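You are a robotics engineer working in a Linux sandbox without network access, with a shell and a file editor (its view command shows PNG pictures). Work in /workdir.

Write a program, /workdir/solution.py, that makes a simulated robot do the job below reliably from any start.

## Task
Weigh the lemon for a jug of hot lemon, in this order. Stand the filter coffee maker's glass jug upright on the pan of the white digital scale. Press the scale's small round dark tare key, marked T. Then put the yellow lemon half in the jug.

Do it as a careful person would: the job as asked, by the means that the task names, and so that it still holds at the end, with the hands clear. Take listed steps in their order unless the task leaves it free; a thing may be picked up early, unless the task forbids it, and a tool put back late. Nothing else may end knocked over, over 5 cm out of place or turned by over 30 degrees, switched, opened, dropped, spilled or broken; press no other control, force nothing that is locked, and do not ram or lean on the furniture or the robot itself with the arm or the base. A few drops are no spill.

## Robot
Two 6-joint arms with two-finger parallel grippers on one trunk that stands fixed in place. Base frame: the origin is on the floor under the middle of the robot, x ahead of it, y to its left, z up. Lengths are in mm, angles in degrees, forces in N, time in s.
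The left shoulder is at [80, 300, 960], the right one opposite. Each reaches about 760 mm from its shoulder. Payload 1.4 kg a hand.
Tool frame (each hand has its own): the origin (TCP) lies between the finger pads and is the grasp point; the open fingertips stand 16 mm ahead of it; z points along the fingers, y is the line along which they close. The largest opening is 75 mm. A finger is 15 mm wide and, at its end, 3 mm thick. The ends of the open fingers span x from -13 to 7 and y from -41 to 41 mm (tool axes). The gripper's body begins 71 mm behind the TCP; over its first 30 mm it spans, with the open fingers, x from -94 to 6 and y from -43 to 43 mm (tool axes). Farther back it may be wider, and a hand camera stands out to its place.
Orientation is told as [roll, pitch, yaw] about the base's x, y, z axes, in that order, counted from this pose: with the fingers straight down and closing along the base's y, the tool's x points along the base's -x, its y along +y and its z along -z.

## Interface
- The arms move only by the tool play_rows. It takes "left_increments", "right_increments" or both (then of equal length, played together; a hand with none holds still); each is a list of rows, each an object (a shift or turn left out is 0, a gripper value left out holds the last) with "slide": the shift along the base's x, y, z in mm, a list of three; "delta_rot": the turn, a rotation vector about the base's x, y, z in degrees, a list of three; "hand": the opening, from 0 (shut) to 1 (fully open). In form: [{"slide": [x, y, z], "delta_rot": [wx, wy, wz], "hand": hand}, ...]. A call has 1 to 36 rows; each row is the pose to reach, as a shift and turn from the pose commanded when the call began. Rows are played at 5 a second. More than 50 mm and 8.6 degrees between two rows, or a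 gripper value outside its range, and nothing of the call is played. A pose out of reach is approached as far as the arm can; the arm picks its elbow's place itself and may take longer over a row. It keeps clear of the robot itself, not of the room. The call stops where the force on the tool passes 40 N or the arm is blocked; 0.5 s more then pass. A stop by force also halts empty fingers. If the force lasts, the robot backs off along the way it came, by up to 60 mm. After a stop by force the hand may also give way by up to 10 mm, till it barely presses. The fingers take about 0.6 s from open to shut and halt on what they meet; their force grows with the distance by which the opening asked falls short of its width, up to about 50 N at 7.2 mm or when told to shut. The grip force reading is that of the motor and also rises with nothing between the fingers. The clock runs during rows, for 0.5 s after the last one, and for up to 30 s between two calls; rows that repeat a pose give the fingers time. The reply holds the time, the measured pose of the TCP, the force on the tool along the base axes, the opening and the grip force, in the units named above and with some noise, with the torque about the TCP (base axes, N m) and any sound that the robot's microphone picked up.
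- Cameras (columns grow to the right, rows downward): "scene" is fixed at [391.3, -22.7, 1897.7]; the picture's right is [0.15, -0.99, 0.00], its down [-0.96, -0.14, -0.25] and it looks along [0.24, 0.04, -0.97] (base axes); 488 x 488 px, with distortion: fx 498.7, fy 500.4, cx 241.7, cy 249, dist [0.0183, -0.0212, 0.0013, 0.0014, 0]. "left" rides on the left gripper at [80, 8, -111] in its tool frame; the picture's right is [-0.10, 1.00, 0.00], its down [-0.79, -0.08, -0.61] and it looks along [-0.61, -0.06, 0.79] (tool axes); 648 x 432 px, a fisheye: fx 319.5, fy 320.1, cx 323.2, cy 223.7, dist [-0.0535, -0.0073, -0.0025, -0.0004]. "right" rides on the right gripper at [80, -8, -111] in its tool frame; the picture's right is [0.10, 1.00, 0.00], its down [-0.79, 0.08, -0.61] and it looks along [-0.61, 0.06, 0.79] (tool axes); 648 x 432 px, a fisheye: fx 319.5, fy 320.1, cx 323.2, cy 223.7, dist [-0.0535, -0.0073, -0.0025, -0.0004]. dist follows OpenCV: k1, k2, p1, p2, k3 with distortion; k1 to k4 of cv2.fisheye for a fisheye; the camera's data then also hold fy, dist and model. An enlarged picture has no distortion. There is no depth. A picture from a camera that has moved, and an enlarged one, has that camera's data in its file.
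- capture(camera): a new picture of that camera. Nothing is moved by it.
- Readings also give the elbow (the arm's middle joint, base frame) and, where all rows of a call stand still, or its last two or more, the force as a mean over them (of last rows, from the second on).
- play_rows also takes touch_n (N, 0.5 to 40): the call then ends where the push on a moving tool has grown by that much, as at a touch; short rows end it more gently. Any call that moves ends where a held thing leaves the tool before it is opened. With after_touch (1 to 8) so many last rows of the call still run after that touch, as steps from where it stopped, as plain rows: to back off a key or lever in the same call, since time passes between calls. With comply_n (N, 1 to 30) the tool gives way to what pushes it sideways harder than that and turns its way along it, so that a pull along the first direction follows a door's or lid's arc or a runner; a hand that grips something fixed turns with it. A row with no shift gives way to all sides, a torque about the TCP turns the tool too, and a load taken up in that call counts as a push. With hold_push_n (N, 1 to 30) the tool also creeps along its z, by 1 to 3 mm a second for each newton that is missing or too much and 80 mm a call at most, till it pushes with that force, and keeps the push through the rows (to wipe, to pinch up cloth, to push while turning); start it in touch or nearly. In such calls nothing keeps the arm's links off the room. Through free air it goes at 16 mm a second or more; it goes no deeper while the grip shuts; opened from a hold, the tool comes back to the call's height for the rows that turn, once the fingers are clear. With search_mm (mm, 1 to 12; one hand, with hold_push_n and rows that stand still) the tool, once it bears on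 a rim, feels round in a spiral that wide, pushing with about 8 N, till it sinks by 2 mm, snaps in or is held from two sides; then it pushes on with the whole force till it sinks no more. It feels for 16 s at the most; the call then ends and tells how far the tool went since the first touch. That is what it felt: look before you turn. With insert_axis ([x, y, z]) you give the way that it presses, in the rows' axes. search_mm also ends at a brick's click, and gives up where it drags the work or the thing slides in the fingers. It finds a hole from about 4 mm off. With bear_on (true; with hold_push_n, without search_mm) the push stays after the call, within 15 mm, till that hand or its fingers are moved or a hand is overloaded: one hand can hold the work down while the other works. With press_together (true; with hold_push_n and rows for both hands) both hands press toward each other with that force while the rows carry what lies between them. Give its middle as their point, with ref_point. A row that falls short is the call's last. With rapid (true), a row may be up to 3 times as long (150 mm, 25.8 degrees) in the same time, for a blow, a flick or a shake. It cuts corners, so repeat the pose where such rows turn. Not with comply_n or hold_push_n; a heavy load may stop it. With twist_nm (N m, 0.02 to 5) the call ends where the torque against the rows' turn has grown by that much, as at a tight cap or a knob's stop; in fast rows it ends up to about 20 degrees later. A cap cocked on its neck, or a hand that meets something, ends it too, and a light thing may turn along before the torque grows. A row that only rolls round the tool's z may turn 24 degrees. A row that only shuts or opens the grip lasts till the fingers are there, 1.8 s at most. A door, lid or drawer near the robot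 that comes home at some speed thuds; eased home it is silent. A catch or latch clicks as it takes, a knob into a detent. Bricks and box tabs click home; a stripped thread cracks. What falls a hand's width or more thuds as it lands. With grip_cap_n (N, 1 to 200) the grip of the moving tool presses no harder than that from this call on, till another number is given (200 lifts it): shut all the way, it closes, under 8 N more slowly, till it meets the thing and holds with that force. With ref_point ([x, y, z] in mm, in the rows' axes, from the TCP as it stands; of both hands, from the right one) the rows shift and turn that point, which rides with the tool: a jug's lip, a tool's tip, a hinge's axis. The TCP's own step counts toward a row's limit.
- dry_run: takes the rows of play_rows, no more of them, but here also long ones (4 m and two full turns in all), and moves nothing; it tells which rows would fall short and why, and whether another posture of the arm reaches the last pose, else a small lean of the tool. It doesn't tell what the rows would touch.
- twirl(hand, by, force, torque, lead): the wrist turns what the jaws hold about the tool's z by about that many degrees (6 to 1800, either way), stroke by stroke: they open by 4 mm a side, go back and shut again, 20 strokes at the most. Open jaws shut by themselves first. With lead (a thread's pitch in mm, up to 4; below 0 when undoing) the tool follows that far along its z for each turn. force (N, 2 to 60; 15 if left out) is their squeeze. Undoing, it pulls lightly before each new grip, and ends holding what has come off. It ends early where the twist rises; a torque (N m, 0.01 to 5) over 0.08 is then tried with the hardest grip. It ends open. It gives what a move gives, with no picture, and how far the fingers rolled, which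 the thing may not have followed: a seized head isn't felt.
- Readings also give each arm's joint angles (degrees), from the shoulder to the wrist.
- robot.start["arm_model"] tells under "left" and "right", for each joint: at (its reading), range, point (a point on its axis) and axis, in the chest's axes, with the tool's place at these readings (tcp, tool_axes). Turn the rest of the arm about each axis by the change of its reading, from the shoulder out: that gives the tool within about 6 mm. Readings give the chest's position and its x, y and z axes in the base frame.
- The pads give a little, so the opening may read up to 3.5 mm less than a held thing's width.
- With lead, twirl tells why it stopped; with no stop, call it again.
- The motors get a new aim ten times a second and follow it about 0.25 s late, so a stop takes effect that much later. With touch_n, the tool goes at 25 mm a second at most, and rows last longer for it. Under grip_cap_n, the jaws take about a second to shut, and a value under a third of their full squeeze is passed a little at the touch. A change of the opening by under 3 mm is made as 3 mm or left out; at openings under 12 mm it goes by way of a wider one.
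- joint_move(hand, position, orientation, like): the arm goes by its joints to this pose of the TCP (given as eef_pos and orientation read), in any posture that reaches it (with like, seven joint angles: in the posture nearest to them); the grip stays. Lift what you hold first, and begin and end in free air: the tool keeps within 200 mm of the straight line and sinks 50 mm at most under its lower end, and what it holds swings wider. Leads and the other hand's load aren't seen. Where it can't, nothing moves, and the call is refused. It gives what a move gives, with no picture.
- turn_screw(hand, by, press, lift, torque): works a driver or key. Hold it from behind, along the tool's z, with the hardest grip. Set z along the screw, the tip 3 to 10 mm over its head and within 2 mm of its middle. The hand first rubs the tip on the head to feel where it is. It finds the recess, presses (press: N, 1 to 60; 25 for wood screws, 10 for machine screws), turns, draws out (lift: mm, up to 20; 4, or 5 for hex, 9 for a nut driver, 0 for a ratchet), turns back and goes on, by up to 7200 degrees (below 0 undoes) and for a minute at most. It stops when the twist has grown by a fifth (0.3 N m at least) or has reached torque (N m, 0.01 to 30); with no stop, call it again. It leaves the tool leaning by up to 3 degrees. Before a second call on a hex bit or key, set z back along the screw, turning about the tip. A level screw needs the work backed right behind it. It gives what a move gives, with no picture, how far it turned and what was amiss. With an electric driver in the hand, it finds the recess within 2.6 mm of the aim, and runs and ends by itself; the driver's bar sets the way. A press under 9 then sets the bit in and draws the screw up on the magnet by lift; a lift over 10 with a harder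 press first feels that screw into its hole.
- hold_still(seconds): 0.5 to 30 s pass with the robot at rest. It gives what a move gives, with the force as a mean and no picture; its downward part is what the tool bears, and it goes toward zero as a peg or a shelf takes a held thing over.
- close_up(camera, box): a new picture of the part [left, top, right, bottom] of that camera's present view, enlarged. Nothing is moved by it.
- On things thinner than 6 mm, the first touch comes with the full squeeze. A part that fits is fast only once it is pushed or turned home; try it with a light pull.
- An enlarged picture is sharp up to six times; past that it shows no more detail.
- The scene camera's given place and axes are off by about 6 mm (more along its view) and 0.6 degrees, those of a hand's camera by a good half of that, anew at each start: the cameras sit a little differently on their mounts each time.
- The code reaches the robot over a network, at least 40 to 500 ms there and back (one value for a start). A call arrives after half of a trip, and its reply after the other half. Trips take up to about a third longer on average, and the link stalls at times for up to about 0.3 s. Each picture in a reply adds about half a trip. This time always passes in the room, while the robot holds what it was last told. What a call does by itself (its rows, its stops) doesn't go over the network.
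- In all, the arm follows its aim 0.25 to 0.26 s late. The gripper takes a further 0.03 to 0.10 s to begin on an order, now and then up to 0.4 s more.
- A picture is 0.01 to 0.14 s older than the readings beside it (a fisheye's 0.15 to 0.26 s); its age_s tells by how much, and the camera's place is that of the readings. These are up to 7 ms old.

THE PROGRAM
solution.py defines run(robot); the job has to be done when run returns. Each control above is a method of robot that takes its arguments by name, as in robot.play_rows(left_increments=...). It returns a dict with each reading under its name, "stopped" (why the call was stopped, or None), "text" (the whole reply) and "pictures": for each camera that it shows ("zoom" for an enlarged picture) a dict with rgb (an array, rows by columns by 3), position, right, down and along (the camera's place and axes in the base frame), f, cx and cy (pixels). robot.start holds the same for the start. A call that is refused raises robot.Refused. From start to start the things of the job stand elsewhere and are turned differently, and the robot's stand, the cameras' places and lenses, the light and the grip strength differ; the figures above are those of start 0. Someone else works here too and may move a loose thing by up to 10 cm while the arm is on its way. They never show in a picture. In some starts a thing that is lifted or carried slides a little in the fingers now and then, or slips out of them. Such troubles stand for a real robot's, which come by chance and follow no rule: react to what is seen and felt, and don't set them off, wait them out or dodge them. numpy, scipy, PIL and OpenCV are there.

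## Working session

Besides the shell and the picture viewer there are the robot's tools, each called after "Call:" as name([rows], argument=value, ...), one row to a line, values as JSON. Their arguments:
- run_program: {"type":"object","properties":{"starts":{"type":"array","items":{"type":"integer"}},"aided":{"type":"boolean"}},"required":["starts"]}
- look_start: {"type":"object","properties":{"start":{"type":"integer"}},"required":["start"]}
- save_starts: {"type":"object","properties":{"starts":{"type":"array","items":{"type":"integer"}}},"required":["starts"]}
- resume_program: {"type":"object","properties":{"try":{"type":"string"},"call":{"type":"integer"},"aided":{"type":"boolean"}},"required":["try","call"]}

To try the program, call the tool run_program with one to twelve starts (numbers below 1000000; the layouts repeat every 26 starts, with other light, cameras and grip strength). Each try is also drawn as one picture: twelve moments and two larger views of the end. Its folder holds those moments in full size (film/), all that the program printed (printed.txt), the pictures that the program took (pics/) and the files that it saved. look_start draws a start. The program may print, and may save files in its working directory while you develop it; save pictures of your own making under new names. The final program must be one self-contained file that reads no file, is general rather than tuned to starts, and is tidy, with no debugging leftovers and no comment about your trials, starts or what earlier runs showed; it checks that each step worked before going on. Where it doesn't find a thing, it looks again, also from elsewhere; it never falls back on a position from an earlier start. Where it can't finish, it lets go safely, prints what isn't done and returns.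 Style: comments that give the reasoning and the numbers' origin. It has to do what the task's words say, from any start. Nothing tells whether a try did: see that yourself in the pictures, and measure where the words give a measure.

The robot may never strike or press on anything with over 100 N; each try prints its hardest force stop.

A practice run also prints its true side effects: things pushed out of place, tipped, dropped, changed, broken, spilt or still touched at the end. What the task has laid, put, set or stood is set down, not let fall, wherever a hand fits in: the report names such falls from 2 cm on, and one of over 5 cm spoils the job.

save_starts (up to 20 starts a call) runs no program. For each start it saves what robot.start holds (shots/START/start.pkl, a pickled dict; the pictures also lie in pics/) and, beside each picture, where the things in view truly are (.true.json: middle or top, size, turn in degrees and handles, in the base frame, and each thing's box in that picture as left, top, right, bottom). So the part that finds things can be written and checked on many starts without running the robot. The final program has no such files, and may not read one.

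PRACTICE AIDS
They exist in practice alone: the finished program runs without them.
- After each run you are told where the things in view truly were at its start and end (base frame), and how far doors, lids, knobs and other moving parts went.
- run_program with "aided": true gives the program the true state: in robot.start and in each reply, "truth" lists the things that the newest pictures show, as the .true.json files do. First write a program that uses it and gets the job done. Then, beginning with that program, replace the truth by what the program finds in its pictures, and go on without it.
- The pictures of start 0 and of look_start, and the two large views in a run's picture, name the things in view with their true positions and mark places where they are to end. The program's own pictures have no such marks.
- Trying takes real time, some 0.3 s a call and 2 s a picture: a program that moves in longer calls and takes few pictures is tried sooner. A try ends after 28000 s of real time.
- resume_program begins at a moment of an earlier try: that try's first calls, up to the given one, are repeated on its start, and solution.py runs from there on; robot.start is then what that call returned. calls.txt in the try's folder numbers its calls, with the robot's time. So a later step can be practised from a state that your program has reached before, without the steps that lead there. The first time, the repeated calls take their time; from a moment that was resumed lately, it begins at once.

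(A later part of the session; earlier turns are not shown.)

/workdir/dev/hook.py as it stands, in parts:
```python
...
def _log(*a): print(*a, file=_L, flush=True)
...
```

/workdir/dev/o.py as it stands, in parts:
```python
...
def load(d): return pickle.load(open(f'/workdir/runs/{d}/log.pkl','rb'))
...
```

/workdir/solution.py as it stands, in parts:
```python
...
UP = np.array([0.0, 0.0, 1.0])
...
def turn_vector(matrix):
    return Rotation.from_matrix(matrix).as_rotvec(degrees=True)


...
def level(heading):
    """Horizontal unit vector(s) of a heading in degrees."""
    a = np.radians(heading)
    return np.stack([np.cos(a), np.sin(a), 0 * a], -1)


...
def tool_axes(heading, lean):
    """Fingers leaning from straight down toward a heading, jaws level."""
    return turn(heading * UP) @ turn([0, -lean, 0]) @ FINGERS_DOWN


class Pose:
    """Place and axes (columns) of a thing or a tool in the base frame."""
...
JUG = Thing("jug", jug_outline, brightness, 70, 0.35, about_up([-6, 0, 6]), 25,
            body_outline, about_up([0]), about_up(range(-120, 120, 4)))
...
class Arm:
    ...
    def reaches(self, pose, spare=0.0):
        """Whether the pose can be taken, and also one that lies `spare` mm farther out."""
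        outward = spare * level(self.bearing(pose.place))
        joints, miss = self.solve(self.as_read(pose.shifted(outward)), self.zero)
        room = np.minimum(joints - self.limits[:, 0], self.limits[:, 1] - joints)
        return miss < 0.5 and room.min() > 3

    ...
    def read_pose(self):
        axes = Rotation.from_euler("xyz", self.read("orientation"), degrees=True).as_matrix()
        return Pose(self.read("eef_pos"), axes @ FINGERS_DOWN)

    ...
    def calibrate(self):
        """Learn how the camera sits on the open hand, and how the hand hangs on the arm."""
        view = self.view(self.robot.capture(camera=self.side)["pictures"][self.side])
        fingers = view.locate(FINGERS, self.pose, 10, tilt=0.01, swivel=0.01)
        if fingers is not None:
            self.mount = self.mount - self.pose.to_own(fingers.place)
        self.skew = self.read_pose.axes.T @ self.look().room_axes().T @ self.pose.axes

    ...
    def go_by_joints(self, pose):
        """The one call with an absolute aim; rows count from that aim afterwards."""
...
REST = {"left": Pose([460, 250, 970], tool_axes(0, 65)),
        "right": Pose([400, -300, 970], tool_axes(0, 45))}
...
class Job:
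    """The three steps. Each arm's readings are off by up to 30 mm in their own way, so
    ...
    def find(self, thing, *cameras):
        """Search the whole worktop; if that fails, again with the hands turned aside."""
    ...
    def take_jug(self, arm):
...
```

```bash
cd /workdir && cat src/e_job.py
```

```text
class Overhead:
    """The fixed camera, with the same ways of looking as an arm."""

    def __init__(self, robot):
        self.robot = robot

    def look(self):
        return View(self.robot.capture(camera="scene")["pictures"]["scene"])

    def close_up(self, box):
        return View(self.robot.close_up(camera="scene", box=box)["pictures"]["zoom"])


# ---------------------------------------------------------------- the job

# Where a hand waits: short of the things, with all of the worktop in its camera's view.
REST = {"left": Pose([460, 250, 970], tool_axes(0, 65)),
        "right": Pose([400, -300, 970], tool_axes(0, 45))}

# The hand on the jug's handle, in the jug's frame. Nearly level fingers pass under the filter.
# They go in till just short of the glass, so that their broad part lies on the straight bar.
JUG_LEAN = 70
JUG_GRIP = Pose([-78, 0, 72], tool_axes(0, JUG_LEAN))
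PINCH = np.array([-8.0, 0.0, -22.0])  # where the bar then lies, in the tool frame
JUG_WEIGHT = 2.94  # N; the scale shows 300 g


def fingertips_at(place, heading, lean):
    axes = tool_axes(heading, lean)
    return Pose(place - axes @ TIP, axes)


def require(condition, complaint):
    if not condition:
        raise Setback(complaint)


class Job:
    """The three steps. Each arm's readings are off by up to 30 mm in their own way, so
    every fine move goes by a picture that shows both the hand or its load and the aim."""

    def __init__(self, robot):
        self.left, self.right = self.arms = Arm(robot, "left"), Arm(robot, "right")
        self.overhead = Overhead(robot)
        self.scale = self.jug = self.hot_plate = None
        self.refuge = None  # the way to where a held thing can be put down

    # -- looking

    def find(self, thing, *cameras):
        """Search the whole worktop; if that fails, again with the hands turned aside."""
        for swing in 0, 30, -30:
            for camera in cameras:
                if camera in self.arms:
                    camera.move(REST[camera.side].turned(swing * UP))
                pose = camera.look().scan(thing)
                if pose is not None:
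                    return pose
        raise Setback(f"the {thing.name} can't be found")

    @staticmethod
    def sight(view, thing, guess, spread, tilt=1.0):
        pose = view.locate(thing, guess, spread, tilt=tilt)
        require(pose is not None, f"the {thing.name} isn't seen where it should be")
        return pose

    def sight_scale(self, view, spread):
        view.cover(self.jug.to_base(JUG_HULL))
        self.scale = self.sight(view, SCALE, self.scale, spread)

    def jug_on_scale(self):
        return self.scale.inverse().carrying(self.jug)

    def read_display(self, *cameras):
        """The number of digits shown, by the first of these cameras that can tell."""
        for camera in cameras:
            view = camera.look()
            view.cover(self.jug.to_base(JUG_HULL))
            scale = view.locate(SCALE, self.scale, 50, tilt=1.0)
            if scale is None:
                continue
            around = view.project(scale.to_base(DISPLAY + 45 * ring(8))).clip(0, view.size)
            digits = camera.close_up([*around.min(0), *around.max(0)]).digits(scale)
            if digits is not None:
                return digits
        raise Setback("the display can't be read")

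    # -- common moves

    def withdraw(self, arm):
        """Back out along the fingers, and go to rest."""
        rest = REST[arm.side]
        back = min(80, apart(arm.pose.place, rest.place) / 2)
        arm.move(arm.pose.shifted(-back * arm.pose.axes[:, 2]))
        arm.move(rest, opening=FULL_OPENING)

    def get_ready(self):
        for arm in self.arms:
            arm.go_by_joints(REST[arm.side])
            arm.calibrate()

    # -- the jug

    def stand_jug(self):
        self.scale = self.find(SCALE, self.overhead, self.right, self.left)
        self.jug = self.find(JUG, self.left, self.right)
        if self.hot_plate is None:
            self.hot_plate = self.jug.place
        for _ in range(5):
            arm, spot = self.plan_carry()
            self.take_jug(arm)
            self.carry_jug(arm, spot)
            arm.move(arm.pose.shifted(-50 * arm.pose.axes[:, 2]), speed=60)
            arm.move(self.jug.carrying(JUG_GRIP.shifted([-110, 0, 60])))
            view = arm.look()
            self.jug = self.sight(view, JUG, self.jug, 25)
            self.sight_scale(view, 25)
            self.withdraw(arm)
            # The foot is 116 across, the pan 140.
            if apart(self.jug_on_scale().place, PAN) < 12:
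                require(self.read_display(self.overhead, self.right) == 3,
                        "the scale doesn't show the jug's weight")
                return
        raise Setback("the jug stands off the pan")

    def plan_carry(self):
        """The arm that takes the jug, and where it is to stand it in the scale's frame."""
        able = [arm for arm in self.arms if arm.reaches(self.jug.carrying(JUG_GRIP))]
        require(able, "the jug's handle is out of reach")
        pan = self.scale.to_base(PAN)
        for arm in able:
            # From 25 degrees to the left on, the handle leaves the key and the display free.
            spot = Pose.upright(PAN, min(wrap(arm.bearing(pan) - self.scale.heading), -25))
            if arm.reaches(self.scale.carrying(spot).carrying(JUG_GRIP).shifted(25 * UP), spare=10):
                return arm, spot
        # The pan is too far for the arm at the handle: hand the jug over beside the scale.
        side = heading_of(self.scale.to_own(self.out_of_machine().place) - PAN)
        return able[0], Pose.upright(PAN + 200 * level(side) - SCALE_HEIGHT * UP, -25)

    def out_of_machine(self):
        """The jug drawn out by its handle: 145 mm bring it clear of the hot plate."""
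        return self.jug.shifted(-max(145 - apart(self.jug.place, self.hot_plate), 0)
                                * level(self.jug.heading))

    def take_jug(self, arm):
        for back, up, spread in (125, 40, 50), (55, 5, 15), (15, 0, 10):
            arm.move(self.jug.carrying(JUG_GRIP.shifted([-back, 0, up])), speed=60 + back / 2)
            self.jug = self.sight(arm.look(), JUG, self.jug, spread)
        arm.move(self.jug.carrying(JUG_GRIP), speed=40)
        arm.settle(self.jug.carrying(JUG_GRIP))
        arm.grip(0, force=200)
        require(8 < arm.opening < 22, "the fingers missed the jug's handle")  # it is 15 thick

    def look_in_hand(self, arm, held):
        """Find the held jug, which may have swung nose down or slid along its handle."""
        view, hand = arm.look(), arm.pose
        guesses = [hand.carrying(held.shifted(slid * -held.axes[:, 2]).turned([0, swung, 0], PINCH))
                   for slid in range(0, 46, 15) for swung in range(-12, 37, 6)]
        jug = view.best(JUG, view.search(JUG, guesses, 10)[:5], tilt=4.0, swivel=3.0)
        require(jug is not None and arm.opening > 8, "the jug has left the hand")
        self.jug = jug
        return view

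    def hand_to_stand(self, arm, spot):
        """The hand's pose with the jug standing at a spot, and how much lower that now hangs."""
        pinch = arm.pose.to_base(PINCH)
        on_handle, axes = self.jug.to_own(pinch), tool_axes(spot.heading, JUG_LEAN)
        sag = pinch[2] - self.jug.to_base(JUG_HULL)[:, 2].min() - on_handle[2]
        return Pose(spot.to_base(on_handle) - axes @ PINCH, axes), max(sag, 0)

    def carry_jug(self, arm, spot):
        """Carry the jug low and in short legs, looking after each how it hangs."""
        held = arm.pose.inverse().carrying(self.jug)
        arm.load = -JUG_WEIGHT * UP, held.to_base([-8, 0, 60])
        # In the machine, the filter's holder is 20 mm over the rim.
        lift = (8 if apart(self.jug.place, self.hot_plate) < 100 else 35) * UP
        out = self.out_of_machine().shifted(lift)
        arm.move(self.jug.shifted(lift).carrying(held.inverse()), speed=30)
        arm.move(out.carrying(held.inverse()), speed=60)
        arm.move(Pose.upright(out.place, self.scale.carrying(spot).heading).carrying(held.inverse()))
        self.sight_scale(self.look_in_hand(arm, held), 50)
        for _ in range(12):
            seen = self.jug_on_scale()
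            slid = self.jug.to_own(arm.pose.to_base(PINCH))[2] - held.to_own(PINCH)[2]
            if (seen.tilt > 15 or slid > 20) and apart(seen.place, PAN) > 170:
                spot = Pose.upright(np.r_[seen.place[:2], -SCALE_HEIGHT], seen.heading)
            hand, sag = self.hand_to_stand(arm, Pose.upright(
                self.scale.to_base(spot.place), self.scale.heading + spot.heading))
            far, height = apart(hand.place, arm.pose.place), arm.pose.place[2] - hand.place[2] - sag
            if far < 5 and height < 14:
                break
            wanted = 20 if far > 50 else 8
            level_now = arm.pose.shifted((wanted - height) * UP)
            leg = level_now.way_to(hand.shifted((sag + wanted) * UP), 80, 45)[0]
            arm.move(*([level_now] if height < wanted - 6 else []), leg, speed=np.clip(far, 30, 80))
            view = self.look_in_hand(arm, held)
            # From lower than this, the scale is seen edge on.
            if view.camera.place[2] - self.scale.place[2] > 40:
                self.sight_scale(view, 15)
        arm.move(hand.shifted(sag * UP), speed=20)
        arm.load = None
        if sag > 5:  # a light grip lets it swing upright on its foot
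            arm.grip(0, force=8)
        arm.move(hand.shifted(-1 * UP), speed=20)
        self.look_in_hand(arm, held)
        arm.grip(FULL_OPENING)

    # -- the tare key

    def press_tare(self):
        key = self.scale.to_base(KEY)
        able = [arm for arm in (self.right, self.left)
                if arm.reaches(fingertips_at(key, arm.bearing(key), 38), spare=15)]
        require(able, "the tare key is out of reach")
        arm = able[0]

        def over_key(height):
            return fingertips_at(self.scale.to_base(KEY + height * UP), arm.bearing(key), 38)

        def aim(height, spread):
            arm.move(over_key(height), speed=40 + height, opening=0)
            self.sight_scale(arm.look(), spread)

        aim(70, 50)
        # A key may take from 2 to 40 N; no harder than it needs.
        for force in 7, 14, 25, 38:
            aim(20, 15)
            aim(5, 10)
            arm.settle(over_key(2), within=2.5)
            arm.push_down(force, TIP)
            arm.move(over_key(40), speed=60)
            if self.read_display(arm, self.overhead) == 1:
                return self.withdraw(arm)
        raise Setback("the display doesn't go to zero")

    # -- the lemon

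    def add_lemon(self):
        lemon = self.find(LEMON, self.right, self.overhead, self.left)
        arm = self.right
        held = self.take_lemon(arm, lemon)
        self.drop_lemon(arm, held)
        self.withdraw(arm)
        require(self.read_display(self.overhead, arm) == 2, "the scale doesn't show the lemon's weight")

    def room_for(self, hand):
        """How far the open hand keeps from the scale and the jug."""
        parts = hand.to_base(HAND_HULL)
        on_scale, on_jug = self.scale.to_own(parts), self.jug.to_own(parts)
        outside = (np.c_[np.abs(on_scale[:, :2]) - SCALE_HALF, on_scale[:, 2]],
                   np.c_[np.hypot(*on_jug.T[:2]) - JUG_RADIUS, on_jug[:, 2] - JUG_HEIGHT])
        return min(np.linalg.norm(each.clip(0), axis=1).min() for each in outside)

    def lemon_grip(self, arm, lemon):
        """The hand around the lemon's widest part, its fingertips on the worktop.

        Fingers that pinch the dome anywhere else squeeze it out. Past a lean of 45 degrees
        the camera would touch the worktop.
        """
        dome_up = lemon.tilt < 90
        foot, ahead = (lemon.place, 1) if dome_up else (lemon.place - LEMON_RADIUS * UP, 6)
        options = []
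        for swing in range(-60, 61, 10):
            heading = arm.bearing(foot) + swing
            for lean in 35, 40, 45:
                hand = fingertips_at(foot + ahead * level(heading), heading, lean)
                if arm.reaches(hand.shifted(20 * UP)):
                    options.append((min(self.room_for(hand), 12) - abs(swing) / 15, hand))
                    break
        require(options, "the lemon is out of reach")
        return max(options, key=lambda each: each[0])[1]

    def take_lemon(self, arm, lemon):
        """Grip and lift the lemon; gives its pose in the tool frame."""
        hand = self.lemon_grip(arm, lemon)
        arm.move(hand.shifted(85 * UP - 60 * level(heading_of(hand.axes[:, 2]))))
        lemon = self.sight(arm.look(), LEMON, lemon, 45)
        hand = self.lemon_grip(arm, lemon)
        for offset in 38 * UP - 10 * level(heading_of(hand.axes[:, 2])), 4 * UP, 3 * UP, 3 * UP:
            arm.move(hand.shifted(offset), speed=60)
            arm.settle(hand.shifted(offset), within=3)
            seen = self.sight(arm.look(), LEMON, lemon, 15)
            hand, lemon = hand.shifted(seen.place - lemon.place), seen
            if apart(hand.place, arm.pose.place) < 2.5 and arm.pose.place[2] - hand.place[2] < 7:
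                break
        arm.move(hand, speed=20)
        arm.push_down(1.5, TIP)
        arm.grip(0, force=12)
        require(40 < arm.opening < 56, "the fingers missed the lemon")
        held = arm.pose.inverse().carrying(lemon)
        arm.move(hand.shifted(35 * UP - 10 * level(heading_of(hand.axes[:, 2]))), speed=40)
        require(arm.opening > 38, "the lemon slipped out")
        return held

    def in_mouth(self, arm, height):
        """The hand with its fingertips so far over the rim, its camera clear of the handle."""
        mouth = self.jug.to_base(JUG_HEIGHT * UP)
        aside = wrap(arm.bearing(mouth) - self.jug.heading)
        heading = self.jug.heading + np.copysign(max(abs(aside), 45), aside)
        for lean in range(45, 71, 5):
            if arm.reaches(fingertips_at(mouth + 45 * UP, heading, lean), spare=20):
                return fingertips_at(mouth + height * UP, heading, lean)
        raise Setback("the jug's mouth is out of reach")

    def drop_lemon(self, arm, held):
        def look_at_jug(spread):
            view = arm.look()
            view.cover(arm.pose.carrying(held).to_base(LEMON_HULL))
            self.jug = self.sight(view, JUG, self.jug, spread)

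        above = self.in_mouth(arm, 35)
        before = above.shifted(-130 * level(heading_of(above.axes[:, 2])))
        back = arm.pose.shifted(-40 * level(heading_of(arm.pose.axes[:, 2])))
        arm.move(Pose(np.r_[back.place[:2], before.place[2]], above.axes), before)
        look_at_jug(50)
        arm.move(self.in_mouth(arm, 25), speed=80)
        look_at_jug(15)
        arm.move(self.in_mouth(arm, 10), speed=40)
        arm.settle(self.in_mouth(arm, 10), within=4)
        arm.move(self.in_mouth(arm, -15), speed=30)
        arm.grip(62)
        arm.move(self.in_mouth(arm, 30), speed=50)


def run(robot):
    job = Job(robot)
    job.get_ready()
    for step in job.stand_jug, job.press_tare, job.add_lemon:
        step()
```

```bash
cd /workdir; cat dev/o.py dev/j.py dev/show.sh dev/v3.py; ls runs/014_start3 runs/014_start3/film; cat runs/014_start3/log.txt | cut -c1-220
```

```text
# overlay montage: o.py rundir [view indices...]
exec(open('/workdir/dev/p.py').read())
TH=dict(jug=JUG,scale=SCALE,lemon=LEMON,fingers=FINGERS)
def load(d): return pickle.load(open(f'/workdir/runs/{d}/log.pkl','rb'))
def mk(e):
    v=View(e['pic']); v.camera=Pose(*e['cam']); v.free=np.unpackbits(e['free'])[:v.free.size].reshape(v.free.shape); return v
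def tile(e,i,w=324,h=250,pose=None):
    v=mk(e); th=TH.get(e['thing'],SCALE); P=pose or (e['pose'] and Pose(*e['pose']))
    if P is None: im=cv2.resize(v.rgb.astype(np.uint8),(w,h))
    elif e['thing']=='digits': im=cv2.resize(draw(v,th,P),(w,h))
    else:
        px=v.edges(th.outline,P)[1].clip(0,v.size); k=min(w/(np.ptp(px[:,0])+40),h/(np.ptp(px[:,1])+40),3)
        im=crop(draw(v,th,P,k=k),(px.min(0)+px.max(0))/2*k,w,h)
    if v.camera.axes[2,1]>0: im=im[::-1,::-1].copy()
    cv2.putText(im,f"{i} {e['thing']} {e['share']:.2f}",(3,14),0,.5,(0,255,255),1); return im
if __name__=='__main__' and len(sys.argv)>1 and sys.argv[0].endswith('/o.py'):
    ims=[]
    for a in sys.argv[1:]:
        if 'start' in a: st,V,M=load(a)
        elif a=='all': ims+=[tile(e,i) for i,e in enumerate(V)]
        else: ims.append(tile(V[int(a)],int(a)))
    mont(ims,min(len(ims),5))
exec(open('/workdir/dev/o.py').read())
st,V,M=load(sys.argv[1])
if len(sys.argv)>3: print(st['arm_model']['left']['range'])
for m in M[int(sys.argv[2]):]: print(m[0][0],m[1][:6],'at',m[3],'cmd',m[4],'trail',m[5], m[6] is not None)
# show.sh rundir pattern
grep -E "${2:-.}" /workdir/runs/$1/log.txt | grep -v '^  File\|^    \|^Trace' | sed -E 's/\[ +/[/g; s/ +/ /g; s/\.0\b//g' | cut -c1-170
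import sys,cv2,numpy as np
out=sys.argv[1];T=[]
for f in sys.argv[2:]:
    im=cv2.imread(f); im=cv2.resize(im,(648,432)) if 'zoom' in f else im[::-1,::-1].copy(); cv2.putText(im,f[5:8]+f[-14:],(3,15),0,.6,(0,255,255),1); T.append(im)
while len(T)%3:T.append(T[0]*0)
cv2.imwrite(out,np.vstack([np.hstack(T[r:r+3]) for r in range(0,len(T),3)]))
runs/014_start3:
calls.txt
film
film.png
log.pkl
log.txt
pics
printed.txt
solution.py

runs/014_start3/film:
00_0s.png
01_12s.png
02_18s.png
03_29s.png
04_41s.png
05_53s.png
06_59s.png
07_67s.png
08_79s.png
09_92s.png
10_98s.png
11_106s.png
l go_by_joints #1 t1.4 [460.6 251.7 967. ] h 0 err [ 0.6  1.7 -3. ] [0.3 1.  0.1] F [6.1 0.1 0.5] g 75.0 0.1
  see #2 v0 fingers 0.47 [460.5 250.3 964.2] h 179.6 tilt 116.0  
r go_by_joints #4 t3.7 [ 401.  -299.3  969. ] h -0 err [ 1.   0.7 -1. ] [-0.2  0.2  0.2] F [ 3.9 -0.4  0.4] g 75.0 0.0
  see #5 v1 fingers 0.70 [ 400.4 -300.   968.4] h -179.6 tilt 135.2  
  see #7 v2 scale 0.83 [ 609.9 -185.5  821.2] h 0.1 tilt 0.0 true [610.0, -190.0, 799.0] -90.0 tilt 0 
l move #8 t8.1 [460.  249.4 969.2] h -0 err [ 0.  -0.6 -0.8] [-0.   0.2 -0.1] F [ 3.8 -0.1 -0.5] g 75.0 0.1
  see #9 v3 jug 0.66 [705.9 247.9 845.9] h 10.8 tilt 0.2 true [714.  256.1] z [828.0, 956.0] h 12.0 tilt 0 
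l move #10 t12.4 [505.3 210.1 958.3] h 11 err [-1.1  0.6  0.7] [-0.2  0.1  0.1] F [-2.   1.7  0.8] g 75.0 0.1
  see #11 v4 jug 0.57 [707.5 246.7 841.6] h 11.7 tilt 1.0 true [714.  256.1] z [828.0, 956.0] h 12.0 tilt 0 
l move #12 t15.0 [576.2 221.3 918.1] h 11 err [-0.3  0.4  0.4] [ 0.1 -0.  -0.2] F [-4.5  0.3  1.7] g 75.0 0.0
  see #13 v5 jug 0.58 [709.5 252.6 842.8] h 11.3 tilt 1.8 true [714.  256.1] z [828.0, 956.0] h 12.0 tilt 0 
l move #14 t17.3 [614.9 234.1 911.1] h 11 err [-1.4 -1.4 -1.4] [-0.1 -0.   0. ] F [-4.9  0.2  1. ] g 75.0 0.0
  see #15 v6 jug 0.57 [709.1 254.1 843.2] h 11.0 tilt 1.8 true [714.  256.1] z [828.0, 956.0] h 12.0 tilt 0 
l move #16 t19.3 [630.9 238.7 912.5] h 11 err [ 0.4 -1.  -0.4] [-0.2  0.1 -0.2] F [-6.2  1.8  0.9] g 75.0 0.0
l settle #16 t19.3 [630.9 238.7 912.5] h 11 err [ 0.4 -1.  -0.4] [-0.2  0.1 -0.2] F [-6.2  1.8  0.9] g 75.0 0.0
l grip #17 t21.1 [631.  238.9 912.4] h 11 0 F [-3.7  0.5  0.6] g 12.5 50.1
l move #18 t22.6 [631.7 239.  918.7] h 11 err [ 0.7  0.1 -1.7] [ 0.1  0.  -0. ] F [-3.7  1.3 -4.7] g 12.5 50.2
l move #19 t25.9 [495.4 213.5 918.2] h 11 err [-0.2  1.  -2.2] [ 0.  -0.2  0. ] F [ 3.3 -1.4 -6.6] g 12.2 50.2
l move #20 t29.1 [513.9 277.1 922.6] h -41 err [-0.2 -0.4  0. ] [ 0.3 -0.  -0.1] F [-4.3 -2.  -1.8] g 12.2 50.6
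  see #21 v7 jug 0.53 [569.1 231.9 847.3] h -40.4 tilt 3.3 true [577.8 225.3] z [824.0, 974.0] h -40.0 tilt 6 
  see #21 v8 scale 0.70 [ 600.3 -181.2  800.9] h -1.4 tilt 3.1 true [610.0, -190.0, 799.0] -90.0 tilt 0 
  REL [-39.1 413.7  32.5] tilt 3.8 true [-32.2 415.3] low 16.0 mid 27.0 tilt 6
l move #22 t31.9 [521.4 208.6 900.8] h -41 err [-0.6 -0.6  0.3] [ 0.1 -0.  -0. ] F [-0.6  0.8 -0.7] g 12.2 50.1
  see #23 v9 jug 0.47 [575.  164.9 826.6] h -40.9 tilt 3.1 true [585.8 161.3] z [801.0, 950.0] h -40.0 tilt 6 
  see #23 v10 scale 0.75 [ 599.2 -181.7  810.6] h -1.8 tilt 3.3 true [610.0, -190.0, 799.0] -90.0 tilt 0 
  REL [-34.3 346.1   4.8] tilt 3.5 true [-24.2 351.3] low -7.0 mid 3.0 tilt 6
l move #24 t34.9 [531.6 139.4 910.4] h -41 err [ 1.8 -0.9  1.5] [ 0.  -0.5  0. ] F [-4.5  0.5 -1.3] g 12.2 49.7
  see #25 v11 jug 0.47 [587.6  93.  835.8] h -41.1 tilt 3.0 true [594.8  93.3] z [810.0, 958.0] h -40.0 tilt 6 
  see #25 v12 scale 0.65 [ 601.4 -193.5  818.6] h -1.8 tilt 2.8 true [610.0, -190.0, 799.0] -90.0 tilt 0 
  REL [-22.2 286.1  13.9] tilt 3.9 true [-15.2 283.3] low 2.0 mid 12.0 tilt 6
l move #26 t37.9 [540.4  68.7 918.7] h -41 err [ 0.8 -0.4  1.5] [ 0.1 -0.3  0.1] F [-8.4  3.8 -0.4] g 12.5 50.1
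  see #27 v13 jug 0.47 [590.8  26.1 839.9] h -41.6 tilt 5.0 true [601.5  24.9] z [809.0, 964.0] h -41.0 tilt 8 
  see #27 v14 scale 0.75 [ 603.9 -201.4  822.8] h -1.4 tilt 2.4 true [610.0, -190.0, 799.0] -90.0 tilt 0 
  REL [-17.8 227.2  16.8] tilt 6.4 true [ -8.5 214.9] low 1.0 mid 14.0 tilt 8
l move #28 t40.9 [549.2  -5.9 930.5] h -41 err [-0.3 -1.   3.1] [-0.1 -0.5 -0. ] F [-4.1  2.4 -1.8] g 12.5 50.1
  see #29 v15 jug 0.54 [600.2 -49.8 852.1] h -42.0 tilt 4.1 true [610.5 -49.1] z [821.0, 973.0] h -41.0 tilt 8 
  see #29 v16 scale 0.76 [ 604.6 -197.9  828. ] h -1.1 tilt 2.2 true [610.0, -190.0, 799.0] -90.0 tilt 0 
  REL [ -6.3 148.   24.7] tilt 5.5 true [  0.5 140.9] low 13.0 mid 25.0 tilt 8
l move #30 t43.6 [558.8 -78.2 934.7] h -42 err [ 0.  -0.8  3.5] [-0.1 -0.6 -0. ] F [-3.5  1.9 -2.9] g 12.5 49.6
  see #31 v17 jug 0.52 [ 609.2 -122.7  855.1] h -42.1 tilt 4.5 true [ 620.5 -121.1] z [824.0, 976.0] h -41.0 tilt 8 
  see #31 v18 scale 0.76 [ 604.7 -198.2  830. ] h -1.1 tilt 1.8 true [610.0, -190.0, 799.0] -90.0 tilt 0 
  REL [ 3.9 75.4 25.5] tilt 5.8 true [10.5 68.9] low 16.0 mid 28.0 tilt 8
l move #32 t46.6 [ 569.8 -148.8  937.1] h -42 err [ 1.6 -0.5  2.6] [-0.5 -0.7 -0.1] F [-6.   4.8 -3. ] g 12.5 49.4
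  see #33 v19 jug 0.53 [ 618.9 -192.1  856.3] h -41.9 tilt 5.4 true [ 631.5 -190.1] z [825.0, 976.0] h -41.0 tilt 8 
  see #33 v20 scale 0.74 [ 605.1 -198.4  831.7] h -0.5 tilt 1.6 true [610.0, -190.0, 799.0] -90.0 tilt 0 
  REL [14.4  6.3 24.3] tilt 6.8 true [21.5 -0.1] low 17.0 mid 29.0 tilt 8
l move #34 t48.8 [ 567.8 -149.   927.4] h -41 err [0.4 0.4 1. ] [-0.2 -0.5 -0. ] F [ 0.3  0.3 -0.3] g 12.5 50.2
  see #35 v21 jug 0.53 [ 616.8 -191.7  846.7] h -41.5 tilt 5.6 true [ 630.8 -189.7] z [815.0, 967.0] h -40.0 tilt 8 
  see #35 v22 scale 0.76 [ 604.7 -199.   831.1] h -0.6 tilt 1.6 true [610.0, -190.0, 799.0] -90.0 tilt 0 
  REL [12.4  7.3 15.4] tilt 7.1 true [20.8  0.3] low 7.0 mid 19.0 tilt 8
l move #36 t51.2 [ 567.  -148.9  918.1] h -41 err [-0.2  1.3  0. ] [-0.2 -0.5 -0.1] F [ 0.3  0.4 -1.3] g 12.5 50.1
l grip #37 t53.0 [ 566.8 -149.2  918.1] h -41 0 F [-1.2  0.9 -0.4] g 12.8 10.4
l move #38 t55.0 [ 566.9 -150.4  905.8] h -41 err [-0.3 -0.2  3.2] [-0.7 -0.6  0.1] F [-3.8  4.   2.4] g 12.8 10.9
  see #39 v23 jug 0.53 [ 626.8 -202.1  837.5] h -41.2 tilt 3.7 true [ 632.8 -192.7] z [807.0, 947.0] h -40.0 tilt 4 
l grip #40 t57.4 [ 565.5 -149.   897.7] h -41 75.0 F [-2.6  2.6  1.5] g 75.0 0.1
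l move #41 t59.4 [ 528.8 -116.7  909.7] h -41 err [-1.4  1.4 -5.4] [0.4 0.6 0.2] F [ 4.2 -3.7 -1.3] g 75.0 0.1
l move #42 t61.1 [478.1 -75.9 955.2] h -41 err [ 0.3 -0.6 -2.6] [0.2 0.6 0.3] F [ 3.7 -3.2 -1.1] g 75.0 0.0
  see #43 v24 jug 0.55 [ 626.2 -204.2  832.1] h -45.2 tilt 1.9 true [ 635.6 -194. ] z [808.0, 936.0] h -44.0 tilt 0 
  see #43 v25 scale 0.78 [ 601.5 -199.4  832.4] h -0.8 tilt 1.3 true [610.0, -190.0, 799.0] -90.0 tilt 0 
l move #44 t63.5 [420.9 -27.9 977.7] h -41 err [ 0.9 -1.7 -1. ] [-0.   0.  -0.1] F [ 2.  -2.1 -1.2] g 75.0 0.0
l move #45 t66.8 [459.5 250.8 969.3] h 0 err [-0.5  0.8 -0.7] [ 0.2  0.2 -0.1] F [-3.4 -1.5 -0.3] g 75.0 0.0
  REL [24.8 -4.5 -0.8] tilt 0.7 true [25.6 -4. ] low 0.0 mid 0.0 tilt 0
  see #46 v26 scale 0.76 [ 610.5 -185.9  817.6] h 0.3 tilt 1.2 true [610.0, -190.0, 799.0] -90.0 tilt 0 
  digits 47 3
r move #48 t69.8 [ 507.3 -254.1  917.8] h 6 err [-1.1 -0.8 -1.3] [ 0.1  0.1 -0.1] F [-4.6 -1.8 -0.5] g 0.0 34.3
  see #49 v28 scale 0.70 [ 610.5 -186.9  806.6] h 0.5 tilt 0.9 true [610.0, -190.0, 799.0] -90.0 tilt 0 
r move #50 t73.9 [ 519.5 -243.6  845.3] h 6 err [-0.6 -0.8 -0.3] [-0.1  0.1 -0.1] F [-1.  -0.4  2. ] g 0.0 34.7
  see #51 v29 scale 0.70 [ 609.7 -185.8  806.6] h 0.7 tilt 0.8 true [610.0, -190.0, 799.0] -90.0 tilt 0 
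r move #52 t75.8 [ 519.5 -242.4  831.7] h 6 err [ 0.  -0.2  0.8] [-0.1 -0.   0. ] F [0.4 0.2 2.2] g 0.0 34.6
  see #53 v30 scale 0.68 [ 609.4 -185.5  807.1] h 0.8 tilt 0.9 true [610.0, -190.0, 799.0] -90.0 tilt 0 
r settle #54 t77.4 [ 518.5 -240.7  827.5] h 6 err [-0.8  1.4 -0.6] [ 0.2 -0.1  0.1] F [ 0.2 -0.4  1.4] g 0.0 35.2
   55 heard: click
r push_down #55 t79.2 [ 516.8 -241.4  823.4] h 6 7 F [2.9 1.  8.5] g 0.0 34.9
r move #56 t81.1 [ 518.4 -243.1  864.9] h 5 err [-0.9 -1.6 -1.2] [-0.3  0.2 -0.1] F [ 4.8  0.4 -2.6] g 0.0 34.8
  see #57 v31 scale 0.73 [ 610.9 -187.3  807.4] h 0.5 tilt 0.9 true [610.0, -190.0, 799.0] -90.0 tilt 0 
  digits 58 1
r move #59 t85.0 [ 477.7 -248.4  916.3] h 5 err [-0.6 -1.5 -0.5] [ 0.  -0.2 -0.1] F [5.  0.8 0.1] g 0.0 34.6
r move #60 t86.9 [ 399.8 -300.   970.5] h 0 err [-0.2  0.   0.5] [-0.  -0.2  0.2] F [3.6 1.2 1.2] g 75.0 0.0
r move #61 t88.1 [ 400.  -300.3  967.9] h -0 err [ 0.  -0.3 -2.1] [-0.1  0.3 -0. ] F [-3.1  1.  -0.6] g 75.0 0.1
  see #62 v33 lemon 0.92 [ 710.8 -394.8  789. ] h -1.5 tilt 0.0 true [710.0, -395.0, 803.0] 178.0 tilt 0 
r move #63 t92.4 [ 645.4 -385.4  888.6] h -8 err [-0.3 -0.1  0.1] [-0.2 -0.1  0.3] F [-7.3  1.1 -0.6] g 75.0 0.2
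  see #64 v34 lemon 0.92 [ 711.2 -394.8  790.6] h 2.8 tilt 0.2 true [710.0, -395.0, 803.0] 178.0 tilt 0 
r move #65 t95.3 [ 695.1 -393.1  843.4] h -8 err [-0.5 -0.5  0.3] [-0.2 -0.1  0.2] F [-14.2   2.2   0.9] g 75.0 0.0
r settle #65 t95.3 [ 695.1 -393.1  843.4] h -8 err [-0.5 -0.5  0.3] [-0.2 -0.1  0.2] F [-14.2   2.2   0.9] g 75.0 0.0
  see #66 v35 lemon 0.87 [ 711.1 -394.1  790.9] h 4.0 tilt 0.4 true [710.0, -395.0, 803.0] 178.0 tilt 0 
r move #67 t97.3 [ 706.6 -391.9  809.6] h -8 err [1.1 1.4 0.2] [-0.1 -0.3  0.2] F [-4.2  1.4  1.2] g 75.0 0.0
r settle #67 t97.3 [ 706.6 -391.9  809.6] h -8 err [1.1 1.4 0.2] [-0.1 -0.3  0.2] F [-4.2  1.4  1.2] g 75.0 0.0
  see #68 v36 lemon 0.78 [ 712.3 -390.5  791. ] h 4.9 tilt 0.7 true [710.0, -395.0, 803.0] 178.0 tilt 0 
r move #69 t99.1 [ 707.6 -390.9  807.9] h -9 err [ 1.  -1.3  2.4] [-0.2 -0.3 -0.1] F [-10.4   1.5   1.1] g 75.0 0.0
r push_down #70 t100.2 [ 707.1 -393.7  807.2] h -9 1.5 F [ 4.2 -0.4  4.9] g 75.0 0.1
r grip #71 t103.2 [ 707.4 -395.8  807. ] h -10 0 F [-6.3  1.1  3.9] g 49.0 9.2
  STOP stopped in row 6 (right hand): the held thing left the tool; the commanded pose is now the measured one
SETBACK stopped in row 6 (right hand): the held thing left the tool; the commanded pose is now the measured one
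r move #72 t105.4 [ 694.4 -389.   836.1] h -8 err [-2.3 -0.8 -4.4] [ 0.3  0.3 -0. ] F [11.5 -1.9 -0.1] g 36.2 0.0
Traceback (most recent call last):
  File "solution.py", line 1081, in run
    try: _run(_R)
         ~~~~^^^^
  File "solution.py", line 1007, in run
    step()
    ~~~~^^
  File "solution.py", line 919, in add_lemon
    held = self.take_lemon(arm, lemon)
  File "solution.py", line 969, in take_lemon
    arm.move(hand.shifted(35 * UP - 10 * level(heading_of(hand.axes[:, 2]))), speed=40)
    ~~~~~~~~^^^^^^^^^^^^^^^^^^^^^^^^^^^^^^^^^^^^^^^^^^^^^^^^^^^^^^^^^^^^^^^^^^^^^^^^^^^
  File "solution.py", line 1058, in g
    try: return f(a, *p, **k)
                ~^^^^^^^^^^^^
  File "solution.py", line 650, in move
    self.play(commands + commands[-1:], opening)
    ~~~~~~~~~^^^^^^^^^^^^^^^^^^^^^^^^^^^^^^^^^^^
  File "solution.py", line 617, in play
    raise Setback(self.reading["stopped"] or "a pose was out of reach")
<run_path>.Setback: stopped in row 6 (right hand): the held thing left the tool; the commanded pose is now the measured one
```

```bash
cd /workdir && wc -l src/*; grep -h -i "reach" runs/*/log.txt | cut -c1-260 | sort | uniq -c | sort -rn | head -20; cat dev/x4.py; grep -h -i "dry" runs/*/printed.txt | head; python - <<'E'
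import pickle
s=pickle.load(open('/workdir/shots/0/start.pkl','rb'))
print(s['arm_model']['left'])
print(s['text'][:1500])
E
cat shots/0/pics/*scene*.true.json | head -c 3000
```

```text
   98 src/a_base.py
  166 src/b_things.py
  199 src/c_view.py
  213 src/d_arm.py
  331 src/e_job.py
 1007 total
      4     raise Setback(self.reading["stopped"] or "a pose was out of reach")
      1 SETBACK a pose was out of reach
      1 <run_path>.Setback: a pose was out of reach
      1    49 left hand out of reach, approached as far as the arm can: row 1 (row 1: the arm can't take that pose from this posture; short by 0.0 mm and 4.0 degrees)


def run(robot):
    job = Job(robot); a = job.left
    a.go_by_joints(REST['left']); a.calibrate()
    job.jug = job.find(JUG, a); home = None
    def tilt():
        robot.capture(camera='left'); t = _T['coffee jug']; return t['tilt'], round(t['centre'][2] - a.pose.place[2])
    for r, z, lean in GRIPS:
        G = Pose([-r, 0, z], tool_axes(0, lean))
        for back, up, spread in [(80, 15, 50), (30, 0, 15)]:
            a.move(job.jug.carrying(G.shifted([-back, 0, up])), speed=80)
            job.jug = job.sight(a.look(), JUG, job.jug, spread)
        a.move(job.jug.carrying(G), speed=40); a.settle(job.jug.carrying(G)); a.grip(0, force=200)
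        p = a.pose; held = p.inverse().carrying(job.jug); o = [a.opening, tilt()]
        a.load = -JUG_WEIGHT * UP, held.to_base([-8, 0, 60])
        if home is None:
            home = -140 * level(job.jug.heading)
            a.move(p.shifted(7 * UP), speed=30); a.move(p.shifted(7 * UP + home), speed=60); o.append(tilt())
            p = p.shifted(home - 38 * UP); job.jug = job.jug.shifted(home - 38 * UP)
        a.move(p.shifted(22 * UP), speed=30); o.append(tilt())
        for i in range(6):
            if o[-1][0] > 5: break
            a.move(p.shifted([0, -80 * ((i + 1) % 2), 22]), speed=80); o.append(tilt())
        _log('>> grip', r, z, lean, o)
        a.move(p.shifted(15 * UP), speed=60)
        a.load = None; a.grip(0, force=8); a.move(p.shifted(5 * UP), speed=30); a.grip(75)
GRIPS = (78, 72, 55), (78, 72, 70), (78, 72, 62), (78, 72, 55)
{'at': [-0.22, 26.59, 0.0, 93.05, 59.92, 89.59, -0.32], 'range': [[-148.0, 173.0], [-88.0, 118.0], [0.0, 0.0], [2.0, 175.0], [-88.0, 88.0], [2.0, 178.0], [-118.0, 118.0]], 'point': [[60.0, 300.0, -40.9], [80.0, 300.1, 0.0], [80.0, 300.1, 0.0], [198.2, 300.5, 236.1], [440.8, 301.4, 167.1], [480.9, 301.6, 93.4], [441.6, 301.2, 57.8]], 'axis': [[0.0, 0.0, -1.0], [-0.0038, 1.0, 0.0], [0.0, 0.0, 0.0], [-0.0038, 1.0, 0.0], [-0.0038, 1.0, 0.0], [1.0, 0.0038, 0.0077], [-0.0077, 0.0072, 0.9999]], 'slides': [False, False, False, False, False, False, False], 'tcp': [398.6, 300.3, -73.6], 'tool_axes': [[-1.0, 0.0018, -0.0078], [0.0018, 1.0, -0.0072], [0.0077, -0.0072, -0.9999]]}
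clock: 0.0
left_eef_pos: [398.6, 300.3, 886.5]
left_orientation: [-0.4, -0.4, -0.1]
left_wrist_force: [-0.5, -0.3, -1.4]
left_wrist_torque: [0.01, -0.01, 0.02]
left_grip_width: 74.9
left_grip_force: 0.0
left_joint angles: [-0.2, 26.6, 0.0, 93.0, 59.9, 89.6, -0.3]
left_elbow: [197.9, 299.8, 1196.1]
right_eef_pos: [397.7, -299.8, 885.4]
right_orientation: [-0.4, -0.3, 0.6]
right_wrist_force: [-0.1, 0.6, 0.3]
right_wrist_torque: [-0.04, -0.02, -0.02]
right_grip_width: 74.9
right_grip_force: 0.0
right_joint angles: [0.3, 26.6, 0.0, 93.3, 59.8, 90.4, -0.3]
right_elbow: [198.0, -299.0, 1196.0]
chest position: [-0.0, -0.0, 960.1]
chest axes: [[1.0, 0.0, 0.0], [0.0, 1.0, 0.0], [0.0, 0.0, 1.0]]
{"time_s": 0.0, "things": [{"name": "coffee jug", "centre": [740.0, 251.0, 892.0], "size": [177.0, 122.0, 128.0], "yaw": -168.0, "tilt": 0, "foot_top_z": [828.0, 956.0], "handles": [[663.0, 235.0, 903.0]], "box": [110, 175, 173, 237]}, {"name": "kitchen scale pan", "top": [678.0, -48.0, 808.0], "size": [146.0, 140.0], "yaw": -90.0}, {"name": "kitchen scale tare button", "centre": [574.0, -103.0, 809.0], "handles": [[574.0, -103.0, 811.0]], "moves": "slides", "axis": [0.0, 0.0, -1.0], "now": -0.0, "shut_open": [0.0, 2.0], "box": [288, 300, 296, 308]}, {"name": "lemon half", "centre": [717.0, -300.0, 803.0], "size": [53.0, 53.0, 26.0], "yaw": 47.0, "tilt": 0, "foot_top_z": [790.0, 816.0], "box": [373, 245, 397, 268]}, {"name": "corner cupboard second drawer", "centre": [643.0, -250.0, 678.0], "handles": [[479.0, -250.0, 694.0]], "moves": "slides", "axis": [-1.0, 0.0, 0.0], "now": 0.0, "shut_open": [0.0, 266.0], "box": [262, 332, 388, 366]}, {"name": "coffee maker switch", "centre": [714.0, 336.0, 814.0], "handles": [[707.0, 348.0, 820.0]], "moves": "turns", "axis": [-0.85, -0.53, 0.0], "pivot":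 [718.0, 329.0, 810.0], "now": 0.0, "shut_open": [0.0, 50.0], "box": [99, 210, 116, 219]}, {"name": "corner cupboard first drawer", "centre": [643.0, 150.0, 678.0], "handles": [[479.0, 150.0, 694.0]], "moves": "slides", "axis": [-1.0, 0.0, 0.0], "now": 0.0, "shut_open": [0.0, 266.0], "box": [114, 309, 261, 339]}, {"name": "kitchen scale", "centre": [660.0, -48.0, 799.0], "size": [170.0, 220.0, 18.0], "yaw": -90.0, "tilt": 0, "foot_top_z": [790.0, 808.0], "box": [229, 212, 315, 316]}, {"name": "coffee filter cone", "centre": [764.0, 256.0, 1023.0], "size": [126.0, 120.0, 93.0], "yaw": -148.0, "tilt": 0, "foot_top_z": [976.0, 1069.0], "box": [87, 132, 157, 189]}, {"name": "filter coffee maker", "centre": [789.0, 216.0, 944.0], "size": [150.0, 255.0, 308.0], "yaw": -148.0, "tilt": 0, "foot_top_z": [790.0, 1098.0], "box": [106, 136, 220, 241]}]}
```

```bash
cd /workdir && f=$(grep -l "short by" runs/*/log.txt); echo $f; d=$(basename $(dirname $f)); sh dev/show.sh $d | tail -22; python dev/j.py $d -6; tail -5 runs/$d/calls.txt | cut -c1-400
```

```text
runs/017_start3/log.txt
>> grip 78 72 55 [12.2, (0, -18), (3, -22), (2, -19), (2, -19), (3, -22), (2, -18), (3, -22), (2, -18), (6, -25)]
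l move #30 t38.3 [494.8 210.3 887.5] h 10 err [-1.2 -0.6 0.4] [-0. -0.4 -0.3] F [-5.8 1.2 -2.4] g 12 49.6
l grip #31 t39.6 [494.8 210.1 887.5] h 10 0 F [-1.1 0.1 -2. ] g 12.5 10.5
l move #32 t41 [496.7 209.8 881. ] h 10 err [0.7 -1.1 3.9] [-0.5 -0.8 -0.2] F [-2.9 0.1 4. ] g 12.8 11
l grip #33 t43.5 [496.6 208.9 882. ] h 10 75 F [-0.7 -0.1 0.7] g 75 0.1
l move #34 t45.5 [417.9 197.3 887. ] h 11 err [-0.4 0.9 0.1] [-0.1 0.3 0.1] F [3.2 -1.1 -2.1] g 75 0.1
 see #35 v4 jug 0.46 [564.2 213.5 801. ] h 12 tilt 2.1 true [570.9 226.5] z [790, 918] h 13 tilt 0 
l move #36 t48 [457.9 192.5 873.9] h 11 err [0.3 -1.1 1.5] [-0.1 -0.2 -0.3] F [-3.4 0.4 2. ] g 75 0
 see #37 v5 jug 0.49 [561.9 217.8 799.3] h 12.4 tilt 2.3 true [570.9 226.5] z [790, 918] h 13 tilt 0 
l move #38 t50.3 [485.1 203.9 868.8] h 12 err [-0.9 0.1 -3.4] [0.3 0.4 -0. ] F [-2.3 0.5 0.7] g 75 0.1
l settle #39 t51.4 [486.5 204.1 873.3] h 12 err [0.5 0.3 1.1] [-0.2 0.2 0.1] F [1.2 -1.5 -2.4] g 75 0.1
l grip #40 t53.3 [486.5 203.9 873.5] h 12 0 F [-0.1 -0.4 -0.1] g 12.5 50.2
l move #42 t55.4 [486.3 203.8 895. ] h 11 err [-0.2 -0.1 -0.5] [-0.3 -0.1 -0.1] F [0. -0.6 -6.9] g 12.5 50
l move #44 t57.6 [492.8 123.8 909.9] h 12 err [6.3 -0.1 14.4] [-1.4 -2.9 1.3] F [-1.3 2.8 -1.1] g 14.2 50.1
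>> grip 78 72 70 [12.5, (0, -20), (1, -21), (9, -45)]
l move #46 t60.3 [497.3 195.2 910.7] h 10 err [10.8 -8.7 22.2] [-2.3 -4.7 -0.4] F [2.6 -2.7 -2.9] g 14 49.8
l grip #47 t61.6 [496.4 195.4 910.1] h 10 0 F [1.9 -3. -1.6] g 14.5 9.8
l move #48 t63.8 [490. 196.9 890.3] h 10 err [3.5 -7. 11.8] [-0.9 -2.1 -1.2] F [-5. -0.1 5.5] g 14.5 10.9
 49 left hand out of reach, approached as far as the arm can: row 1 (row 1: the arm can't take that pose from this posture; short by 0 mm and 4 degrees)
SETBACK a pose was out of reach
l grip #49 t65.5 [490. 195.9 891.1] h 10 75 F [-0.9 -0.1 -0.6] g 75 0
<run_path>.Setback: a pose was out of reach
l grip at [ 23.4  19.5 142.1 -49.6 122.7  13.6] cmd [ 23.2  18.7 141.9 -49.8 122.5  13.8] trail [-0.2 -0.6 -0.5  0.4 -0.3  0.2] False
l move at [ 23.3  14.5 141.2 -43.9 122.4  13.7] cmd [ 23.2  12.9 139.7 -47.3 123.2  13.8] trail [-0.2 -0.6 -0.5  0.4 -0.3  0.2] True
l move at [ 35.4  20.  130.  -37.3 135.2  19.8] cmd [ 35.7  20.1 129.2 -38.3 135.2  20.1] trail [ 0.2  0.6 -0.5  0.4  0.3  0.2] True
l move at [ 23.8  15.3 140.5 -48.9 122.6  13.8] cmd [ 23.2  14.5 141.1 -50.1 123.2  13.3] trail [-0.2 -0.6  0.5 -0.4 -0.3 -0.2] True
l grip at [ 23.8  15.3 140.8 -49.2 122.5  13.8] cmd [ 23.2  14.5 141.1 -50.1 123.2  13.3] trail [-0.2 -0.6  0.5 -0.4 -0.3 -0.2] False
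l move at [ 23.9  17.3 141.8 -49.6 122.   13.3] cmd [ 23.2  18.9 142.4 -47.8 123.   13.3] trail [-0.2  0.6  0.5  0.4  0.3 -0.2] False
45 57.9 s capture
46 60.3 s play_rows
47 61.6 s play_rows
48 63.8 s play_rows
49 65.5 s play_rows
```

```bash
cd /workdir && cat > dev/x5.py <<'E'


def run(robot):
    job = Job(robot); a = job.left
    a.go_by_joints(REST['left'])
    def dry(p):
        r = robot.dry_run(left_increments=[{"slide": (p.place - a.command.place).tolist(), "delta_rot": turn_vector(p.axes @ a.command.axes.T).tolist()}])
        return r['text']
    first = True
    for hd in 12, -40:
      for bear in -15, -45, 10:
        for z in 865, 930:
            o = []
            for rad in 250, 290, 330, 370, 420:
                p = Pose(a.pivots[0] * [1, 1, 0] + rad * level(bear) + z * UP, tool_axes(hd, 70))
                t = dry(p)
                if first or 'short' in t and len(o) == 0 and z == 865: _log('TXT', t[:300]); first = False
                o.append(('N' if 'short by' in t else 'y') + ('y' if a.reaches(p) else 'N'))
            _log('>>', hd, bear, z, o)
    # out of reach
    def row(s, **k):
        r = robot.play_rows(left_increments=[dict(slide=list(map(float, x)), **k) for x in s]); a.reading = r
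        _log('>> row', s[-1], a.read_pose.place, [l[:260] for l in r['text'].split('\n') if 'reach' in l or 'stop' in l])
    a.go_by_joints(Pose([560, -20, 1000], tool_axes(-35, 45)))
    _log('>>', a.read_pose.place)
    d = level(-35)
    row([d * 40, d * 80, d * 120, d * 160])
    row([0 * d] * 2)
    row([-d * 40, -d * 80, -d * 120, -d * 160])
    a.go_by_joints(REST['left']); a.calibrate()
    job.jug = job.find(JUG, a)
    job.take_jug(a)
    for dz in 8, 20:
        p = a.read_pose.place
        row([-dz * UP] * 3)
        row([0 * UP] * 3, hand=1.0)
        row([0 * UP] * 3)
        row([dz * UP] * 3)
        row([0 * UP] * 3, hand=0.0)
E
cat src/*.py dev/x5.py dev/hook.py > solution.py
```

```text
(no output)
```

Call:
run_program(starts=[0], aided=true)

```text
start 0: the program ran to its end; ended at 62 s after 88 calls; force stops 0; side effects: coffee jug is still touched; picture: runs/018_start0/film.png
truly, at the start (base frame, mm): coffee jug middle [740.0, 251.0, 892.0], turned -168.0 degrees; kitchen scale pan top [678.0, -48.0, 808.0], turned -90.0 degrees; kitchen scale tare button middle [574.0, -103.0, 809.0], slid to -0.0 (shut 0.0, open 2.0); lemon half middle [717.0, -300.0, 803.0], turned 47.0 degrees; corner cupboard second drawer middle [643.0, -250.0, 678.0], slid to 0.0 (shut 0.0, open 266.0); coffee maker switch middle [714.0, 336.0, 814.0], turned to 0.0 degrees (shut 0.0, open 50.0); corner cupboard first drawer middle [643.0, 150.0, 678.0], slid to 0.0 (shut 0.0, open 266.0); kitchen scale middle [660.0, -48.0, 799.0], turned -90.0 degrees; coffee filter cone middle [764.0, 256.0, 1023.0], turned -148.0 degrees; filter coffee maker middle [789.0, 216.0, 944.0], turned -148.0 degrees
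truly, at the end (base frame, mm): coffee jug middle [750.0, 252.0, 892.0], turned -169.0 degrees; kitchen scale pan top [678.0, -48.0, 808.0], turned -90.0 degrees; kitchen scale tare button middle [574.0, -103.0, 809.0], slid to -0.0 (shut 0.0, open 2.0); lemon half middle [717.0, -300.0, 803.0], turned 47.0 degrees; coffee maker switch middle [714.0, 336.0, 814.0], turned to 0.0 degrees (shut 0.0, open 50.0); filter coffee maker middle [789.0, 216.0, 944.0], turned -148.0 degrees; coffee filter cone middle [764.0, 256.0, 1023.0], turned -148.0 degrees; corner cupboard first drawer middle [643.0, 150.0, 678.0], slid to 0.0 (shut 0.0, open 266.0); kitchen scale middle [660.0, -48.0, 799.0], turned -90.0 degrees; corner cupboard second drawer middle [643.0, -250.0, 678.0], slid to 0.0 (shut 0.0, open 266.0); filter coffee maker cord middle [907.0, 16.0, 817.0]; mug middle [783.0, 247.0, 1228.0], turned -170.0 degrees; filter coffee maker plug middle [948.0, -20.0, 930.0], turned -90.0 degrees; mug middle [783.0, 132.0, 1228.0], turned -170.0 degrees; mug middle [783.0, 17.0, 1228.0], turned -170.0 degrees
truly, parts that move: kitchen scale tare button slides from 0 (shut) to 2 (open) mm: -0 at the start, -0 to -0 on the way, -0 at the end; corner cupboard second drawer slides from 0 (shut) to 266 (open) mm: 0 at the start, 0 to 0 on the way, 0 at the end; coffee maker switch turns from 0 (shut) to 50 (open) degrees: 0 at the start, 0 to 0 on the way, 0 at the end; corner cupboard first drawer slides from 0 (shut) to 266 (open) mm: 0 at the start, 0 to 0 on the way, 0 at the end
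```

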